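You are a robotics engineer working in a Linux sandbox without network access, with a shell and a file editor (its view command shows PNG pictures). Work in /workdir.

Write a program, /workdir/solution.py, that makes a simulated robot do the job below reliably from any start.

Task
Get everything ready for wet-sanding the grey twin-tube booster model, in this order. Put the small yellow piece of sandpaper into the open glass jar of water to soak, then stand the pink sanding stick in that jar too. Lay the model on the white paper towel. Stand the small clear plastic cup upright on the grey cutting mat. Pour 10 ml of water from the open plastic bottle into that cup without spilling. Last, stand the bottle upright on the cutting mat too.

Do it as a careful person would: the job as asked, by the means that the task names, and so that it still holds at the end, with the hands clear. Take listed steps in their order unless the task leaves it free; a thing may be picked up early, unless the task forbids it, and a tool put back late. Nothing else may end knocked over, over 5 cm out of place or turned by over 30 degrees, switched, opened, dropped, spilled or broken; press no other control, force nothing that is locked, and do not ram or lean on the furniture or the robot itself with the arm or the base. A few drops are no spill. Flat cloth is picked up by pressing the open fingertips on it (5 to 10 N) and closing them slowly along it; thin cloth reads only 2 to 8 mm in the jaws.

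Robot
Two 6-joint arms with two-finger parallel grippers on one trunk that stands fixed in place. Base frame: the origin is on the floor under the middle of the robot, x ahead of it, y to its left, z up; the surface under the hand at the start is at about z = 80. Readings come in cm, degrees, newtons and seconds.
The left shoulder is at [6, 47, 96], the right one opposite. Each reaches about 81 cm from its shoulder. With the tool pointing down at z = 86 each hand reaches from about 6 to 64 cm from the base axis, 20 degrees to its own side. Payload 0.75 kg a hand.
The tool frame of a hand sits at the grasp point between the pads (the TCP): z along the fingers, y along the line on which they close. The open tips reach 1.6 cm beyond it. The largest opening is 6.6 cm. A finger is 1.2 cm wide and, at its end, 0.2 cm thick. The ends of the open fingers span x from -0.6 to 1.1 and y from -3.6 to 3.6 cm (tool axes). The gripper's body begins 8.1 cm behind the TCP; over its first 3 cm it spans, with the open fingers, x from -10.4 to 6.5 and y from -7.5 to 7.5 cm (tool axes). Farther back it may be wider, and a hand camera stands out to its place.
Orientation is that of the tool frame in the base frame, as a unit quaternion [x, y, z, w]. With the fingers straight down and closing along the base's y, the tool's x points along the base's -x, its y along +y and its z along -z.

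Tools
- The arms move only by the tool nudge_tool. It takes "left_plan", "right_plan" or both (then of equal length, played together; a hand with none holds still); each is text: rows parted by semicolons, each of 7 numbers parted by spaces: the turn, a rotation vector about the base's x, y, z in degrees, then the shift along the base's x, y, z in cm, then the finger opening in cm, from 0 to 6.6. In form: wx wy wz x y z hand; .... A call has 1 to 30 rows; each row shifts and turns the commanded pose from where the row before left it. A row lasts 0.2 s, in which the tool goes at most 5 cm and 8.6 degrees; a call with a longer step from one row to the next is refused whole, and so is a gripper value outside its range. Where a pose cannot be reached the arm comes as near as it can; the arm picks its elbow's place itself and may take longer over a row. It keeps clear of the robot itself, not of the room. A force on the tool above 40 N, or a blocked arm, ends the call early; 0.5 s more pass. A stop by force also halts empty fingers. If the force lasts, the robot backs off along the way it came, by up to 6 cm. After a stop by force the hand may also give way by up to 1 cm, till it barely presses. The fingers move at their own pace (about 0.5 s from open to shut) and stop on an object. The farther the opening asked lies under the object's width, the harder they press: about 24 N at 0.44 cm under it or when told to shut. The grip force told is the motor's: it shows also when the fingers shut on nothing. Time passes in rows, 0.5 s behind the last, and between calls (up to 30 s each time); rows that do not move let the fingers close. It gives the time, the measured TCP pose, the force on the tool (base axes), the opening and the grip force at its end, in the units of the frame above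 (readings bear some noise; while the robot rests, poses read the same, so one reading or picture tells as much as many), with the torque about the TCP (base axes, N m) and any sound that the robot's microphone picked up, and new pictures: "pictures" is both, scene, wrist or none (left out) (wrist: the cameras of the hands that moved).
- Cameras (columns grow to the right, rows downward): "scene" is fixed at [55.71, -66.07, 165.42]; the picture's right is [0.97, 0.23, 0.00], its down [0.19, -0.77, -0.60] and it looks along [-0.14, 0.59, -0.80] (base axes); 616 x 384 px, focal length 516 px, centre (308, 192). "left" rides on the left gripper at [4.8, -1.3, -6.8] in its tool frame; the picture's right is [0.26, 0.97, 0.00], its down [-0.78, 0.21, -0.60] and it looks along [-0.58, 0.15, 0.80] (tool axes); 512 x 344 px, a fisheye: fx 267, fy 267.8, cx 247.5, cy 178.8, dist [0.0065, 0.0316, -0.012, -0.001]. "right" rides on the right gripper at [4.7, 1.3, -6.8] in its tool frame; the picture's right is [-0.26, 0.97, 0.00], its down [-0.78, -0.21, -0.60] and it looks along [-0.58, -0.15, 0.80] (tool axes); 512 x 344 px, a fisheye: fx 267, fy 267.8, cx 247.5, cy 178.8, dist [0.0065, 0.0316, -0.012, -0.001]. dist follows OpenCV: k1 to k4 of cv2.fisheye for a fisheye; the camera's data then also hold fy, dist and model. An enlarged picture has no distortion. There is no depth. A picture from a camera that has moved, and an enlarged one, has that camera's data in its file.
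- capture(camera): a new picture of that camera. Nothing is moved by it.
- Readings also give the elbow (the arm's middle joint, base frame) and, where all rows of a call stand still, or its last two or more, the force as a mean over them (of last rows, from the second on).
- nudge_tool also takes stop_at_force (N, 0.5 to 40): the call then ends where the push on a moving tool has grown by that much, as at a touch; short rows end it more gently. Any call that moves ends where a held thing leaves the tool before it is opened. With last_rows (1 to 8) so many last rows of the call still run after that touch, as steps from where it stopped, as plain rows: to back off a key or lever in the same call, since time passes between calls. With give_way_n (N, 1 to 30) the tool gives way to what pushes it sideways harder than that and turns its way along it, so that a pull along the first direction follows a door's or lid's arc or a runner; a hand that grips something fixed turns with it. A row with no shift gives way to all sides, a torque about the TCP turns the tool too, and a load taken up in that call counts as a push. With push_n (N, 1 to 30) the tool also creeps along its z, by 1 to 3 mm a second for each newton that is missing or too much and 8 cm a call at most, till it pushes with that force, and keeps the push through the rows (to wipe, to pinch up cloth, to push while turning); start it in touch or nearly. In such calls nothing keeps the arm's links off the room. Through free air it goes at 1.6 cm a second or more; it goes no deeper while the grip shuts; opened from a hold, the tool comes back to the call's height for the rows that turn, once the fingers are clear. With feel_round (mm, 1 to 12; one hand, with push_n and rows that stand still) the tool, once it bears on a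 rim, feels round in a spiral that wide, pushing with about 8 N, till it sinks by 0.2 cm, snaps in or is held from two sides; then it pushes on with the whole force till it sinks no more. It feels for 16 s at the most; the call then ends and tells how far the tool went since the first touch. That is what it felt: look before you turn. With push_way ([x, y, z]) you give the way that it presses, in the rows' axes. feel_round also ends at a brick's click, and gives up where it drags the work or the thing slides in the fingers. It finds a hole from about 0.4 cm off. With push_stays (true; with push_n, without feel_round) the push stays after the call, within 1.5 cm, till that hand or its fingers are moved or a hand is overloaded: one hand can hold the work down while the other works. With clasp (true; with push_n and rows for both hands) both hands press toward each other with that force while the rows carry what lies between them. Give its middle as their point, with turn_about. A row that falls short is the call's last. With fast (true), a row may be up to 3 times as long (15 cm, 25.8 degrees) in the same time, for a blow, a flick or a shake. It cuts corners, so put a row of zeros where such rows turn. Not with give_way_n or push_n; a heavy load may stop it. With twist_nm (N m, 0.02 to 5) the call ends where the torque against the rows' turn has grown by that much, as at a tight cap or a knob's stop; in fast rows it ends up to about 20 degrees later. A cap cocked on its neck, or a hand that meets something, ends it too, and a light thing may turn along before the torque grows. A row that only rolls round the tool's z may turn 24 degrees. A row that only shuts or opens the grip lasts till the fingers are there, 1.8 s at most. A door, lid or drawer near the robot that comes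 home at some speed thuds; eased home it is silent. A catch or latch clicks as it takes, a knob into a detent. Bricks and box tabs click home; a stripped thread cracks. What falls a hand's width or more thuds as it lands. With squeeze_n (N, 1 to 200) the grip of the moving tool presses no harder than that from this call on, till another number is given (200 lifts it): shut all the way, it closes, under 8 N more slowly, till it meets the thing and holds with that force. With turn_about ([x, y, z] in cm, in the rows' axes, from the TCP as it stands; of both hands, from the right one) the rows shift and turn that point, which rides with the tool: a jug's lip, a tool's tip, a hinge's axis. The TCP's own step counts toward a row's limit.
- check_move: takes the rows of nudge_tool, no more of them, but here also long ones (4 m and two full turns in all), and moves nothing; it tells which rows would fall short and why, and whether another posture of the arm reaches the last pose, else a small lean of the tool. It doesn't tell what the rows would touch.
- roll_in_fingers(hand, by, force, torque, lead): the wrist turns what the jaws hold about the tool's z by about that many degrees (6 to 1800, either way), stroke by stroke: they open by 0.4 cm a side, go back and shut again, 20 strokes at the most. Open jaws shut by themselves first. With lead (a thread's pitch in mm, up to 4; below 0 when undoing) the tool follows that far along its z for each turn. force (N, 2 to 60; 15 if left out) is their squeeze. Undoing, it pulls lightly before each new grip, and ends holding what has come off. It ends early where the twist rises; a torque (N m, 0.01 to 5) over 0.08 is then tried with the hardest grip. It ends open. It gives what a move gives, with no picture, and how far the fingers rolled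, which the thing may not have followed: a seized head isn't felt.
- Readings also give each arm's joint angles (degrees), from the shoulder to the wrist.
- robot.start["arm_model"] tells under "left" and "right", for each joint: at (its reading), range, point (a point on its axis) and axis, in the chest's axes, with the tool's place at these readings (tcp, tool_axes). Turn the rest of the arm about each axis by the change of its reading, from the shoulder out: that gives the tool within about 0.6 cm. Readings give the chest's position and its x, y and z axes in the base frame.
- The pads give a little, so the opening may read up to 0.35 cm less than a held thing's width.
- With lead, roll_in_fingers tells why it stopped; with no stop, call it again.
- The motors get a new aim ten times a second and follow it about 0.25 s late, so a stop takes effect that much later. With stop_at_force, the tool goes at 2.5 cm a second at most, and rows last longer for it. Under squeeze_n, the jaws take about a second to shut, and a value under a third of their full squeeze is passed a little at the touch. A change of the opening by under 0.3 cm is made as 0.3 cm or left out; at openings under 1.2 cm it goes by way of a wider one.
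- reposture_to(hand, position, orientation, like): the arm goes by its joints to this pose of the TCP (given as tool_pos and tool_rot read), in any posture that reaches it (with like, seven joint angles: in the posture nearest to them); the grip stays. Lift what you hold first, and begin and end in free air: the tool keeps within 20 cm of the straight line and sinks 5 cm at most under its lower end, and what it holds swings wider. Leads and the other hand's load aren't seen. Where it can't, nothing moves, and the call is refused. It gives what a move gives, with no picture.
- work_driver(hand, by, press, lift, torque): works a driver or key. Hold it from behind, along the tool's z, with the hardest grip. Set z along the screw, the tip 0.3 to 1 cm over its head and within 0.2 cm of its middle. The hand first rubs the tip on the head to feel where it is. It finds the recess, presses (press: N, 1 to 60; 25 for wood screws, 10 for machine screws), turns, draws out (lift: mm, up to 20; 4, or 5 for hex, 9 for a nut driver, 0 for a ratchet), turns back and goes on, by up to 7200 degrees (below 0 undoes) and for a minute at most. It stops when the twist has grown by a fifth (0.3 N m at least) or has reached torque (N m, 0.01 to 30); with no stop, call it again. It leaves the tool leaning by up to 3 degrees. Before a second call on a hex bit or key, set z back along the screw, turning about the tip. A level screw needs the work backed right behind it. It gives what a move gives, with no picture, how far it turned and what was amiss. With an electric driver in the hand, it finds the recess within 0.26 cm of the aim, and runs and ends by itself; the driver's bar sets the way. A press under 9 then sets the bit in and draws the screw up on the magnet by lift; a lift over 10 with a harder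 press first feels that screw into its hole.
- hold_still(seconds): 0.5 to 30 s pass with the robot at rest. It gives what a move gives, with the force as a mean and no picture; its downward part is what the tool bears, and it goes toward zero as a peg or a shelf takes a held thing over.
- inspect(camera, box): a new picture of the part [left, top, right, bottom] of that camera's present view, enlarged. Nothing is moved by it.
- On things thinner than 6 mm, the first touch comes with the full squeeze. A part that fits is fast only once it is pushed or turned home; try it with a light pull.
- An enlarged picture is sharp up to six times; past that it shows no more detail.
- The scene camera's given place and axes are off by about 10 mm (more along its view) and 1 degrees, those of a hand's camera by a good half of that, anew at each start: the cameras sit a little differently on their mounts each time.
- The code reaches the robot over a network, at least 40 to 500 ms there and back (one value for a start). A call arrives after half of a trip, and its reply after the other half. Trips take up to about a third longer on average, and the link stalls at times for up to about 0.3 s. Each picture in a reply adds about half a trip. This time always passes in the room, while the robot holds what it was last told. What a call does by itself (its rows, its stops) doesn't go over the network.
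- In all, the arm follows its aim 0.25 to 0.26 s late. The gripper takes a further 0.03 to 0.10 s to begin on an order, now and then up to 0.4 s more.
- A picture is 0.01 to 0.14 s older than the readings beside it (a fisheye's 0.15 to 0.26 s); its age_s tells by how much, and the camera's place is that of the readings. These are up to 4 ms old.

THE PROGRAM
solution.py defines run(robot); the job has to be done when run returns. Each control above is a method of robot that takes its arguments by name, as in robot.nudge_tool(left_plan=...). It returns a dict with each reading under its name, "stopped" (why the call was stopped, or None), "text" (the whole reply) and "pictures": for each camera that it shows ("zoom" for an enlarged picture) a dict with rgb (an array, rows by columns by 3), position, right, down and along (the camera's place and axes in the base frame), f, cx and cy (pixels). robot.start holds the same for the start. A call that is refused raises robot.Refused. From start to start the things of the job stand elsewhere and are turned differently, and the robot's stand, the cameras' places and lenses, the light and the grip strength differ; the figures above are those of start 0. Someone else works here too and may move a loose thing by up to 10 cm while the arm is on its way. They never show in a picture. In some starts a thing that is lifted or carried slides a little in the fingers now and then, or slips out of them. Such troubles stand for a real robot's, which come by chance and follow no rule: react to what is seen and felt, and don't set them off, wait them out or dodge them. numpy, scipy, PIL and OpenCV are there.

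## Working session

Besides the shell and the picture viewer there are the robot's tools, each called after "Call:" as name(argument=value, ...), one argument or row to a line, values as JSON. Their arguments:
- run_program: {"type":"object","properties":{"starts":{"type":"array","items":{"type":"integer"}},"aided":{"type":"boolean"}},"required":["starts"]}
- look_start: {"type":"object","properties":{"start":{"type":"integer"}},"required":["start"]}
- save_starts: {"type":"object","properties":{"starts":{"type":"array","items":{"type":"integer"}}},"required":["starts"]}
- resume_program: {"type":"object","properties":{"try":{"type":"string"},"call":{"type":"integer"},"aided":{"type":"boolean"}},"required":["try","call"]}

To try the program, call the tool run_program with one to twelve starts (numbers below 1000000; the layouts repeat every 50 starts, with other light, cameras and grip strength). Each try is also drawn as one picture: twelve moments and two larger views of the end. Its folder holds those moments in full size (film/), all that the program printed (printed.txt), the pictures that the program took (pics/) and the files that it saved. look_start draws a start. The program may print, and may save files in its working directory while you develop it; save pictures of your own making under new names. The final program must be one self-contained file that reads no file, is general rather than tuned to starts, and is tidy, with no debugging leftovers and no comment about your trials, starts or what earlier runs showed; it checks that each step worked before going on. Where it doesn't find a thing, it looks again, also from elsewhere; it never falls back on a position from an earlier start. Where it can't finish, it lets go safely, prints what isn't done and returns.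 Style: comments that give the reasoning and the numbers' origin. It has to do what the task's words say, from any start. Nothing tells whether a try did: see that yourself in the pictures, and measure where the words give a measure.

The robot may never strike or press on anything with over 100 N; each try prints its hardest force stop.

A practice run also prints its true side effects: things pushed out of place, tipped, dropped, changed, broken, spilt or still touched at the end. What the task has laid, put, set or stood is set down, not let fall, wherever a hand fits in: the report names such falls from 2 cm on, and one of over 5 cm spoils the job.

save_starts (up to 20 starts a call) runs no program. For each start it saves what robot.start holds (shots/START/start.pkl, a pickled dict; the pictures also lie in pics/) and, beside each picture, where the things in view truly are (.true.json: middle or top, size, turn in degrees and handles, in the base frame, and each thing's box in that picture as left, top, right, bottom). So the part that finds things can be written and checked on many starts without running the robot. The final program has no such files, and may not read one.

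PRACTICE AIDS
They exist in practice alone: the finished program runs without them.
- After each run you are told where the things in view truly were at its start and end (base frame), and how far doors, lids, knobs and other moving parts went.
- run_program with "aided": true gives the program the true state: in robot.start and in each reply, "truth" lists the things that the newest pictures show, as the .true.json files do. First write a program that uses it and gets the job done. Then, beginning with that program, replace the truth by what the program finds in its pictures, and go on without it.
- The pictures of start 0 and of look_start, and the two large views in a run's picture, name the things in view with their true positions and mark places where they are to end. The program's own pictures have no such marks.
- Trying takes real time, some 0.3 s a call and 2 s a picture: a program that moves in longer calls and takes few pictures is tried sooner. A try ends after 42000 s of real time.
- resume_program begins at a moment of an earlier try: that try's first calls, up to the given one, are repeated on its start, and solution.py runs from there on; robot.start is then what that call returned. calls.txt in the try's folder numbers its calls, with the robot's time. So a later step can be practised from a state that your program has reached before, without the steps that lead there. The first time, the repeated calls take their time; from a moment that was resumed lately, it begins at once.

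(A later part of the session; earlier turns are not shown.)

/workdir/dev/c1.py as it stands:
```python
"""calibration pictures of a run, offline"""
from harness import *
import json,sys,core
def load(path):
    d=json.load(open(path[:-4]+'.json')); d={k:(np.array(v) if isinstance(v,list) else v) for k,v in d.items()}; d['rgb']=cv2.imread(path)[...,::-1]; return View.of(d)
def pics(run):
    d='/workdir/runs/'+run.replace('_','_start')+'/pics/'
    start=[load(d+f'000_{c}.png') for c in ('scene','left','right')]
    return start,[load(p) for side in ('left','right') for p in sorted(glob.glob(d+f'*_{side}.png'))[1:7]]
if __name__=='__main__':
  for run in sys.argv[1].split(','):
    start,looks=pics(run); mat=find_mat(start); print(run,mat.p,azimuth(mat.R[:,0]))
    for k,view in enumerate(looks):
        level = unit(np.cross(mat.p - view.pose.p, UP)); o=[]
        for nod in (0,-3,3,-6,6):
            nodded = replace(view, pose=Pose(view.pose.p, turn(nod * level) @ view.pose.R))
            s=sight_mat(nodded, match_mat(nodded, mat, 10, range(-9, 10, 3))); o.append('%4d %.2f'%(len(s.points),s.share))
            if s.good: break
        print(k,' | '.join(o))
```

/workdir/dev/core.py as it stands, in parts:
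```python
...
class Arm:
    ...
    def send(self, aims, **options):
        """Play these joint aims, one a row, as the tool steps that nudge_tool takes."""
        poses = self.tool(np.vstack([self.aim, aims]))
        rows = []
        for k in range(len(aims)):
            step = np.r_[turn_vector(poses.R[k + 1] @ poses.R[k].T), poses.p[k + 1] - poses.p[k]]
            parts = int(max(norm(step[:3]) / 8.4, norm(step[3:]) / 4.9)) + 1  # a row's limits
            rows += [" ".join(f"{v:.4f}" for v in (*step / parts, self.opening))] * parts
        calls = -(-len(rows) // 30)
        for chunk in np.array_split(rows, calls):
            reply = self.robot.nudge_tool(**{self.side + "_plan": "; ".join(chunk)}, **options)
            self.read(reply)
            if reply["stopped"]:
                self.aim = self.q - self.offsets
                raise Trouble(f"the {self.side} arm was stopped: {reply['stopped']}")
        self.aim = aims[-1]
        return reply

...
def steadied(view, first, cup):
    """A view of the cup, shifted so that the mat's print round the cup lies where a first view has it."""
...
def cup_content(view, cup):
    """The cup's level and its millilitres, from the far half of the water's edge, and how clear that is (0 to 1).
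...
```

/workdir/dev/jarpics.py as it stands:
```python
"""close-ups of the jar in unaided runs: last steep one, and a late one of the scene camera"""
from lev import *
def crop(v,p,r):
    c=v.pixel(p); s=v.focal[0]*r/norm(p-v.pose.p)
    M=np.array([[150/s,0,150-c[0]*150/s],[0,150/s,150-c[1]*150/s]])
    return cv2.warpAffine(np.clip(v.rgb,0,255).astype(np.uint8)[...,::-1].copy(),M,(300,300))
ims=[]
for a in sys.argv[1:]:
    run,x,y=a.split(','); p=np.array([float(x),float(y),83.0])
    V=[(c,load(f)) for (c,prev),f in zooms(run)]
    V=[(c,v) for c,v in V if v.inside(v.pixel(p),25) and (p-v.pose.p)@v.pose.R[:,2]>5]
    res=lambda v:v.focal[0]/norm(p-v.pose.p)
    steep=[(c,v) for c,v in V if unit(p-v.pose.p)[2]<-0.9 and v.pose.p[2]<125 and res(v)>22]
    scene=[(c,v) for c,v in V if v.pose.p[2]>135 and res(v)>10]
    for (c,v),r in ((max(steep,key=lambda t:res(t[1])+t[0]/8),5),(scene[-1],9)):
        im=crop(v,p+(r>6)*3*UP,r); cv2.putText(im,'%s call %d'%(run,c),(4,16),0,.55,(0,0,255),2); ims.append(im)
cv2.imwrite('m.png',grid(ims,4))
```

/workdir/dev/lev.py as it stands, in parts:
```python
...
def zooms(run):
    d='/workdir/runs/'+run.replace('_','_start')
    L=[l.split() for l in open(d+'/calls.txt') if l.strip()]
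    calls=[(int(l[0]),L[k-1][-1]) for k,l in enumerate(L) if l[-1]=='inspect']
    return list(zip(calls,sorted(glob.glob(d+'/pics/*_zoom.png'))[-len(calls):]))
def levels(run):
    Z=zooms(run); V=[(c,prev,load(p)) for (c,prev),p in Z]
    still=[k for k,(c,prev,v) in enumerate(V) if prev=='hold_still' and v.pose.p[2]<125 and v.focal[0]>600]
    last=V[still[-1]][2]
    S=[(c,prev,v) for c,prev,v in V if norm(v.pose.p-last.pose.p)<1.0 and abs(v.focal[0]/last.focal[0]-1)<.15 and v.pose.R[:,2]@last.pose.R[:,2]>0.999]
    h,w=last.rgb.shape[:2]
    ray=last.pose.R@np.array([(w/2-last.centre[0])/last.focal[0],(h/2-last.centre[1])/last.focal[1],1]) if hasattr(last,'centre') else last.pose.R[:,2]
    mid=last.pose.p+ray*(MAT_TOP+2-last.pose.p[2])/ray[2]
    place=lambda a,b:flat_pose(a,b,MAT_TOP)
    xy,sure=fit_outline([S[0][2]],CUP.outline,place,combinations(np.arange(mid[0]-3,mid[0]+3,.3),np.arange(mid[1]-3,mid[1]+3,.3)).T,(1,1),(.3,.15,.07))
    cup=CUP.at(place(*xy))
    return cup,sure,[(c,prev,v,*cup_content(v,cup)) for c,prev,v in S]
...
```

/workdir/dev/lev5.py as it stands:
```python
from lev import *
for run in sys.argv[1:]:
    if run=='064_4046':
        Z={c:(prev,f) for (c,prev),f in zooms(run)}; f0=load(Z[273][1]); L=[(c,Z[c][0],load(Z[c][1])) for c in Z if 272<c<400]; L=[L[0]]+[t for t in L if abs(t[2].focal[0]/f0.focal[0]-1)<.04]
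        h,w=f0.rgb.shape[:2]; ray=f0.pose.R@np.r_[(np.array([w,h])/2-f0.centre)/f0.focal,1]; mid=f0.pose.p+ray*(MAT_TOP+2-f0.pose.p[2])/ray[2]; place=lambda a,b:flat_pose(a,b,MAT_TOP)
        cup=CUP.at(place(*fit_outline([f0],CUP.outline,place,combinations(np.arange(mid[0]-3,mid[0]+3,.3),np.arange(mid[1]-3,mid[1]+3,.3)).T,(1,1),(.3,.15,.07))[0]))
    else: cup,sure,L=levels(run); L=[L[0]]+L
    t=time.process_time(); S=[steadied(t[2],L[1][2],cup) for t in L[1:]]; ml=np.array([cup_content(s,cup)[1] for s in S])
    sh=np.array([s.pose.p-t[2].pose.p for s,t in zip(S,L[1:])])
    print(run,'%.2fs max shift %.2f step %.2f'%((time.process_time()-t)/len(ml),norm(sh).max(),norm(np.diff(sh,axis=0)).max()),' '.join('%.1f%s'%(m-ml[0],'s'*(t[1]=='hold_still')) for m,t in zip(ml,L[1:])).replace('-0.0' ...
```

```bash
cd /workdir/dev; md5sum ../solution.py old/solution_069.py; export OMP_NUM_THREADS=1; python3 lev5.py 070_6046 070_6041 070_6033 070_6004 071_6001 071_6008 071_6014 071_6016 071_6023 071_6029 071_6036 071_6043 | awk '{printf "%s ", $1; for(i=NF-10;i<=NF;i++) printf "%s ", $i; print ""}'; python3 lev2.py 071_6016,55.8,2.8,67.2,-14.9 071_6014,55.6,3.0,67.2,-14.9 071_6043,55.2,-3.4,67.2,-19.9 2>&1 | cut -c1-200 | tail -n 6; rm -f m.png; python3 jarpics.py 071_6008,44.8,-13.3 071_6029,46.0,-23.5; python3 -c "
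import cv2; m=cv2.imread('m.png'); k=min(1,1100/m.shape[1]); cv2.imwrite('m.png',cv2.resize(m,None,fx=k,fy=k,interpolation=cv2.INTER_AREA))"
```

```text
4213120c2b40ead5e068993456e82d01  ../solution.py
4213120c2b40ead5e068993456e82d01  old/solution_069.py
070_6046 0.1 0.5 2.0 1.3 3.4 4.8 5.3 8.0 10.3 11.6 10.7s 
070_6041 0 0 -1.5 2.6 3.9 5.3 7.1 8.6 10.0 10.9 9.8s 
070_6033 0 0 0 0 -0.4 4.5 5.6 7.7 9.0 9.9 9.0s 
070_6004 0.1 0.1 1.1 2.5 4.5 7.6 8.9 9.9 9.2 11.0 10.1s 
071_6001 -0.2 -0.2 -0.1 -0.2 -0.1 -0.1 0 0.8 8.3 12.0 11.1s 
071_6008 0.2 0.1 0.1 0.7 2.5 3.5 4.4 6.3 8.1 10.7 9.6s 
071_6014 0.1 0.2 0.2 0.6 2.7 4.0 7.1 8.6 9.0 9.8 8.6s 
071_6016 -0.1 0 0 -0.1 0.6 4.3 5.4 7.5 8.2 14.7 13.7s 
071_6023 -0.2 -0.2 0.7 2.9 4.1 4.6 6.1 7.1 8.8 11.1 10.1s 
071_6029 0 -0.1 0.4 2.5 4.2 5.7 8.6 10.0 9.7 12.3 11.4s 
071_6036 -0.1 0 1.0 3.3 4.9 6.1 8.6 9.5 9.4 10.9 10.0s 
071_6043 -0.1 -0.1 0 0.7 3.0 3.9 4.5 6.1 7.5 12.0 11.3s 
071_6016 marks 137 0.91 cup off [-0.04 -0.11] sure 0.78 before 10.7 after 23.8 dose 13.2
071_6014 marks 139 0.96 cup off [-0.04 -0.07] sure 0.80 before 10.3 after 19.5 dose 9.2
071_6043 marks 182 0.94 cup off [-0.04 -0.07] sure 0.81 before 10.2 after 21.2 dose 11.0
```

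View /workdir/dev/m.png

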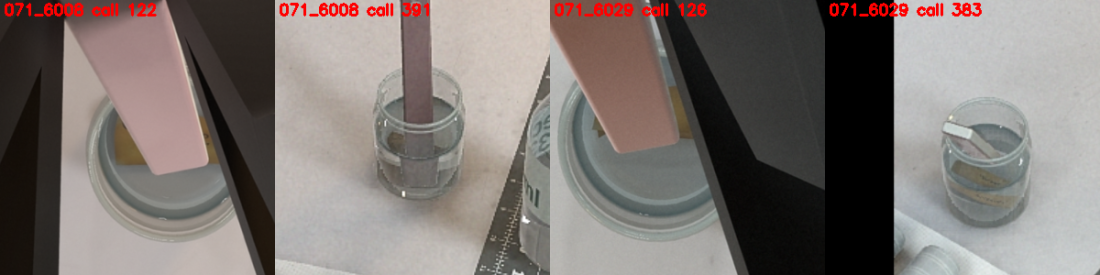

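```bash
cd /workdir/dev; export OMP_NUM_THREADS=1; cat > lev7.py <<'E'
"""gain of each wet dip; * marks those that follow a re-aiming move, p those after a pause"""
from lev import *
for run in sys.argv[1:]:
    cup,sure,L=levels(run); C=[l.split() for l in open('/workdir/runs/'+run.replace('_','_start')+'/calls.txt') if l.strip()]
    ml=np.array([cup_content(steadied(t[2],L[0][2],cup),cup)[1] for t in L]); ml-=np.median(ml[:10]); o=[]
    for k in range(1,len(L)):
        if ml[k]>.35 and L[k][1]!='hold_still':
            n=sum(l[-1]=='nudge_tool' for l in C if L[k-1][0]<int(l[0])<L[k][0]); o.append('%s%s%.1f'%('*'*(n-1),'p'*(L[k-1][1]=='hold_still'),ml[k]-ml[k-1]))
    print(run,' '.join(o),flush=True)
E
python3 lev7.py 070_6046 070_6041 070_6033 070_6004 071_6001 071_6008 071_6014 071_6016 071_6023 071_6029 071_6036 071_6043 & python3 lev7.py 064_4000 064_4041 064_4005 064_4013 064_4022 064_4027 064_4031 064_4034 064_4048 063_2006 063_3011 063_3020 > o7.txt; wait; cat o7.txt; for r in 066 068; do grep "nudge_tool\|# dip" ../runs/${r}_start104/log.txt | grep -B5 "gain=[45]\." | sed 's/real [0-9]* +[0-9.]* nudge_tool//' | cut -c1-62; done
```

```text
070_6046 0.4 1.5 -0.6 2.0 1.4 0.6 **2.7 2.3 1.3
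070_6041 4.1 1.4 1.3 1.8 1.5 1.4 0.9
070_6033 **4.9 1.2 2.1 1.3 0.9
070_6004 ****1.1 1.4 2.0 3.1 1.3 1.0 -0.7 1.8
071_6001 0.8 7.6 3.7
071_6008 **0.5 1.9 1.0 0.9 2.0 1.8 2.5
071_6014 **0.4 2.2 1.3 3.1 1.5 0.3 0.8
071_6016 0.7 3.7 1.0 2.1 0.7 6.5
071_6023 0.9 2.2 1.2 0.5 1.6 1.0 **1.7 2.3
071_6029 0.5 2.0 1.7 1.5 2.9 1.4 -0.3 2.6
071_6036 1.0 2.4 1.5 1.2 2.5 0.9 **-0.1 1.6
071_6043 0.7 2.3 0.9 0.6 1.6 1.4 4.5
064_4000 0.5 1.3 0.7 2.1 1.8 0.9 1.3 p2.4
064_4041 *4.5 2.2 1.5 p2.8 p3.8
064_4005 2.2 1.5 2.4 1.2 1.2 p2.8
064_4013 *0.5 1.3 0.8 1.1 1.9 2.1 1.2 p3.2
064_4022 *1.6 2.3 0.8 -0.1 2.7 1.6 p2.1 p-0.2 *p0.7 p0.0 p0.1
064_4027 *0.3 0.2 *2.5 1.1 1.3 2.4 1.0 p1.9 p3.1
064_4031 *1.8 0.6 1.5 1.2 2.0 0.5 1.1 p2.6
064_4034 3.7 0.6 -0.6 1.2 0.8 1.4 1.3 p1.8
064_4048 *1.8 2.5 1.4 2.1 0.6 p3.5
063_2006 0.4 2.1 1.9 0.4 1.3 2.2 p3.0 p3.3
063_3011 *6.8 3.7
063_3020 2.2 1.9 1.8 1.7 1.2 p1.9
    # dip rest=82.99 peak=86.58 gain=0.26 poured=0.28
308 459.6   right rows 2 pos [62.87, -14.02, 86.19] F [4.3, 2.
310 462.6   right rows 10 pos [62.71, -13.97, 85.88] F [-4.6, 
    # dip rest=83.96 peak=87.59 gain=1.53 poured=1.80
315 472.8   right rows 10 pos [62.72, -14.05, 85.67] F [-5.8, 
    # dip rest=83.95 peak=87.80 gain=4.44 poured=6.24
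331 479.6   right rows 10 pos [62.54, -14.34, 86.19] F [0.9, 0
    # dip rest=85.10 peak=88.59 gain=2.02 poured=2.26
336 487.9   right rows 10 pos [62.36, -14.2, 85.97] F [-4.1, -
    # dip rest=84.85 peak=88.68 gain=1.27 poured=3.53
341 496.1   right rows 10 pos [62.47, -14.29, 86.03] F [-5.5, 
    # dip rest=84.91 peak=88.96 gain=5.71 poured=9.24
```

```bash
cd /workdir; md5sum solution.py dev/old/solution_069.py dev/old/solution_063.py; wc -l solution.py; ls; ls dev; ls src; wc -l src/*.py
```

```text
4213120c2b40ead5e068993456e82d01  solution.py
4213120c2b40ead5e068993456e82d01  dev/old/solution_069.py
53b6e1105154b5fccb29acf750854895  dev/old/solution_063.py
2200 solution.py
__pycache__
dev
pics
runs
shots
solution.py
src
start0
__pycache__
a.txt
a1.txt
a2.txt
a3.txt
aid.py
alike.py
audit.py
b.txt
base.py
before.txt
bl.py
bl2.py
bl3.py
bl4.py
bl5.py
build.py
c1.py
c2.py
c3.py
carve.py
core.py
design.py
dl.py
e1.py
e2.py
e3.py
e4.py
e5.py
e6.py
ed.py
exp_release.py
final.py
final_solution.py
fr.py
fr2.pkl
fr2.py
fr3.py
grip.py
harness.py
jarpics.py
jars54.png
kin.py
lay2.py
lay3.py
layouts.py
lev.py
lev2.py
lev3.py
lev4.py
lev5.py
lev6.py
lev7.py
m.png
m1.png
m2.png
m_1004.png
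m_1009.png
m_1017.png
m_1019.png
m_1021.png
m_1032.png
m_1037.png
m_1039.png
m_44.png
m_45.png
m_46.png
m_47.png
m_48.png
m_49.png
mat.py
matfits.pkl
mc.py
mc0
mc1.py
mont.py
nv.py
o1.txt
o2.txt
o7.txt
odd.sh
off.py
old
onsets.pkl
ortho.py
p1.py
p2.py
p3.py
pinks.py
plot.py
prof.py
q1.py
q2.py
q3.py
q4.py
q5.py
q6.py
r37.py
r37b.py
r87.py
rec.py
rg.py
rg2.py
rg3.py
runs.txt
s1.py
s2.py
s3.py
s4.py
sk1.py
stk.py
sv.py
t1.py
t2.py
t3.py
t3a.txt
t3b.txt
t4.py
t5.py
t6.py
t6.sh
t6_26.txt
t7.py
u1.py
u10.py
u2.py
u3.py
u4.py
u5.py
u6.py
u7.py
u8.py
u9.py
v1.py
v10.py
v2.py
v3.py
v4.py
v5.py
v6.py
v7.py
v8.py
v9.py
views.py
w1.py
w10.py
w11.py
w12.py
w2.py
w3.py
w4.py
w5.py
w6.py
w7.py
w8.py
w9.py
wet.py
wet2.py
wrapper.py
x1.py
x2.py
x3.py
x4.py
x5.py
x6.py
x7.py
x8.py
x9.py
y1.py
y10.py
y2.py
y3.py
y4.py
y5.py
y6.py
y7.py
y8.py
y9.py
z1.py
z2.py
z3.py
z4.py
z5.py
zz.py
a_head.py
b_mat.py
c_arm.py
d_sight.py
e_things.py
f_bench.py
g_plan.py
h_look.py
i_pour.py
j_job.py
   238 src/a_head.py
   123 src/b_mat.py
   305 src/c_arm.py
   145 src/d_sight.py
   151 src/e_things.py
   277 src/f_bench.py
   265 src/g_plan.py
   225 src/h_look.py
   172 src/i_pour.py
   324 src/j_job.py
  2225 total
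```

Call:
save_starts(
  starts=[0],
)

```text
shots/0: start.pkl, pics/000_scene.true.json, pics/000_right.true.json, pics/000_left.true.json
```

```bash
cd /workdir; python3 -m py_compile solution.py && echo compiles; python3 -m pyflakes solution.py 2>&1 | head; echo '--- imports'; grep -nE '^(import|from) ' solution.py; echo '--- file/truth/debug'; grep -nEi 'open\(|pickle|imwrite|imread|np\.(save|load)|truth|aided|debug|TODO|FIXME|XXX' solution.py; echo '--- trials'; grep -nEi '\b(trial|trials|earlier run|runs? showed|start [0-9]+|practice)\b' solution.py; echo '--- prints'; grep -n 'print(' solution.py; echo '--- head'; sed -n 1,60p solution.py; echo '--- tail'; tail -70 solution.py
```

```text
compiles
python3.13: No module named pyflakes
--- imports
5:import itertools
6:from dataclasses import dataclass, replace
7:from functools import partial
9:import cv2
10:import numpy as np
11:from scipy.ndimage import map_coordinates
12:from scipy.optimize import least_squares
13:from scipy.spatial import cKDTree
14:from scipy.spatial.transform import Rotation
--- file/truth/debug
--- trials
--- prints
1575:            print(f"the {kind.name} is {norm(moved.pose.p - thing.pose.p):.1f} cm from where it was taken to be")
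1675:            print(f"the {held.name} has moved in the fingers")
1881:        print(f"poured {self.poured:.1f} ml")
2089:            print("the sandpaper is in the jar, but not all of it is under water")
2156:                print(f"trying again, as {trouble}")
2177:            print("done:", left.pop(0))
2195:        print(f"giving up, as {trouble}\nnot done: " + "; ".join(left))
2200:        print(f"the hands could not be cleared, as {trouble}")
--- head
"""Get the bench ready for wet-sanding the booster model.

Units are cm, degrees and seconds, in the robot's base frame.
"""
import itertools
from dataclasses import dataclass, replace
from functools import partial

import cv2
import numpy as np
from scipy.ndimage import map_coordinates
from scipy.optimize import least_squares
from scipy.spatial import cKDTree
from scipy.spatial.transform import Rotation

TRIES = 4  # how often anything is tried before it is given up


class Trouble(Exception):
    """A step did not work out; the message says what was seen or felt."""


class Blocked(Trouble):
    """There is no room or reach to go on as planned."""


# ---------------------------------------------------------------- geometry

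X, Y, UP = np.eye(3)
DOWNWARD = np.diag([-1.0, 1.0, -1.0])  # tool axes with the fingers straight down
TABLE = 80.0                           # given height of the bench
MAT_TOP = TABLE + 0.2


def turn(vector):
    """Rotation matrix (or stack of them) from a rotation vector in degrees."""
    return Rotation.from_rotvec(np.asarray(vector, float), degrees=True).as_matrix()


def turn_vector(matrix):
    return Rotation.from_matrix(matrix).as_rotvec(degrees=True)


def spin(axis, angle):
    """Rotation about coordinate axis 0, 1 or 2; the angle may be an array."""
    a = np.radians(angle)
    i, j = (axis + 1) % 3, (axis + 2) % 3
    matrix = np.zeros(np.shape(a) + (3, 3))
    matrix[..., axis, axis] = 1
    matrix[..., i, i] = matrix[..., j, j] = np.cos(a)
    matrix[..., j, i] = np.sin(a)
    matrix[..., i, j] = -np.sin(a)
    return matrix


def heading(angle):
    """Level unit vector with that azimuth."""
    return spin(2, angle)[..., 0]


--- tail
            self.fill_cup(arm)
        self.set_down(arm, self.planner.bottle_goal)

    def fill_cup(self, arm):
        for _ in range(TRIES):
            if arm.hold.p[2] > LABEL_TOP:
                raise Trouble("the bottle has slid too far down in the fingers")
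            planned, held = dict(self.things), arm.held
            self.pour.take_places(arm)
            self.check_hold(arm)
            if not self.lookout.glance(self.things[CUP.name].middle, CUP, self.pour.watcher):
                raise Trouble("the cup is not to be seen where it was")
            if not self.changed(planned) and arm.held.strayed(held) < 1.5:
                break
        else:
            raise Trouble("the place for pouring keeps changing")
        self.pour.run()
        self.bench.park(self.pour.watcher)

    def attempt(self, kind, step, done):
        """Do a step till its check holds, tidying up and looking for the thing anew after each mishap."""
        for _ in range(TRIES):
            try:
                step()
            except Trouble as trouble:
                print(f"trying again, as {trouble}")
                if isinstance(trouble, Blocked) and self.plan:
                    self.planner.dead_ends.append(self.plan)
                self.recover()
            if done():
                return
            self.lookout.find(kind)
        raise Trouble(f"{TRIES} tries with the {kind.name} failed")

    def steps(self):
        """For each step: the thing, how it is done, and its check."""
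        return [(PAPER, self.soak_paper, self.paper_soaks),
                (STICK, self.stand_stick, self.stick_stands),
                (MODEL, self.lay_model, self.model_lies),
                (CUP, self.stand_cup, partial(self.on_mat, CUP)),
                (BOTTLE, self.pour_and_stand_bottle, lambda: self.on_mat(BOTTLE) and not self.pour.lacking)]

    def work(self, left):
        """Do the steps that are left, striking each off. What stands loose is checked once more at the end."""
        for step in self.steps()[-len(left):]:
            self.attempt(*step)
            print("done:", left.pop(0))
        left.append("the last check")
        for kind, step, done in self.steps()[2:]:
            if not done():
                self.attempt(kind, step, done)
        left.clear()


def run(robot):
    left = ["sandpaper into the jar", "sanding stick into the jar", "model onto the towel", "cup onto the mat",
            "10 ml into the cup, bottle onto the mat"]
    job = None
    try:
        job = Job(robot)
        job.bench.calibrate()
        job.lookout.survey([BOTTLE, JAR, CUP, MODEL, STICK, PAPER, TOWEL])
        job.work(left)
    except (Trouble, robot.Refused) as trouble:
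        print(f"giving up, as {trouble}\nnot done: " + "; ".join(left))
    try:
        if job:
            job.recover()
    except (Trouble, robot.Refused) as trouble:
        print(f"the hands could not be cleared, as {trouble}")
```

```bash
cd /workdir; ls -t runs | head -14; for d in $(ls -t runs | head -12); do echo "== $d"; tail -n 4 runs/$d/printed.txt; done
```

```text
071_start6036
071_start6016
071_start6043
071_start6008
071_start6001
071_start6014
071_start6023
071_start6029
070_start6004
070_start6046
070_start6033
070_start6041
068_start4041
068_start4046
== 071_start6036
done: cup onto the mat
poured 9.8 ml
the bottle has moved in the fingers
done: 10 ml into the cup, bottle onto the mat
== 071_start6016
done: model onto the towel
done: cup onto the mat
poured 12.9 ml
done: 10 ml into the cup, bottle onto the mat
== 071_start6043
trying again, as the bottle is not in the fingers, which read 4.40 cm
the bottle is 2.2 cm from where it was taken to be
poured 11.1 ml
done: 10 ml into the cup, bottle onto the mat
== 071_start6008
done: cup onto the mat
poured 9.5 ml
the bottle has moved in the fingers
done: 10 ml into the cup, bottle onto the mat
== 071_start6001
done: model onto the towel
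done: cup onto the mat
poured 10.9 ml
done: 10 ml into the cup, bottle onto the mat
== 071_start6014
done: model onto the towel
done: cup onto the mat
poured 9.1 ml
done: 10 ml into the cup, bottle onto the mat
== 071_start6023
done: model onto the towel
done: cup onto the mat
poured 10.3 ml
done: 10 ml into the cup, bottle onto the mat
== 071_start6029
done: model onto the towel
done: cup onto the mat
poured 10.9 ml
done: 10 ml into the cup, bottle onto the mat
== 070_start6004
done: model onto the towel
done: cup onto the mat
poured 10.0 ml
done: 10 ml into the cup, bottle onto the mat
== 070_start6046
done: model onto the towel
done: cup onto the mat
poured 9.9 ml
done: 10 ml into the cup, bottle onto the mat
== 070_start6033
done: model onto the towel
done: cup onto the mat
poured 9.3 ml
done: 10 ml into the cup, bottle onto the mat
== 070_start6041
done: model onto the towel
done: cup onto the mat
poured 9.8 ml
done: 10 ml into the cup, bottle onto the mat
```

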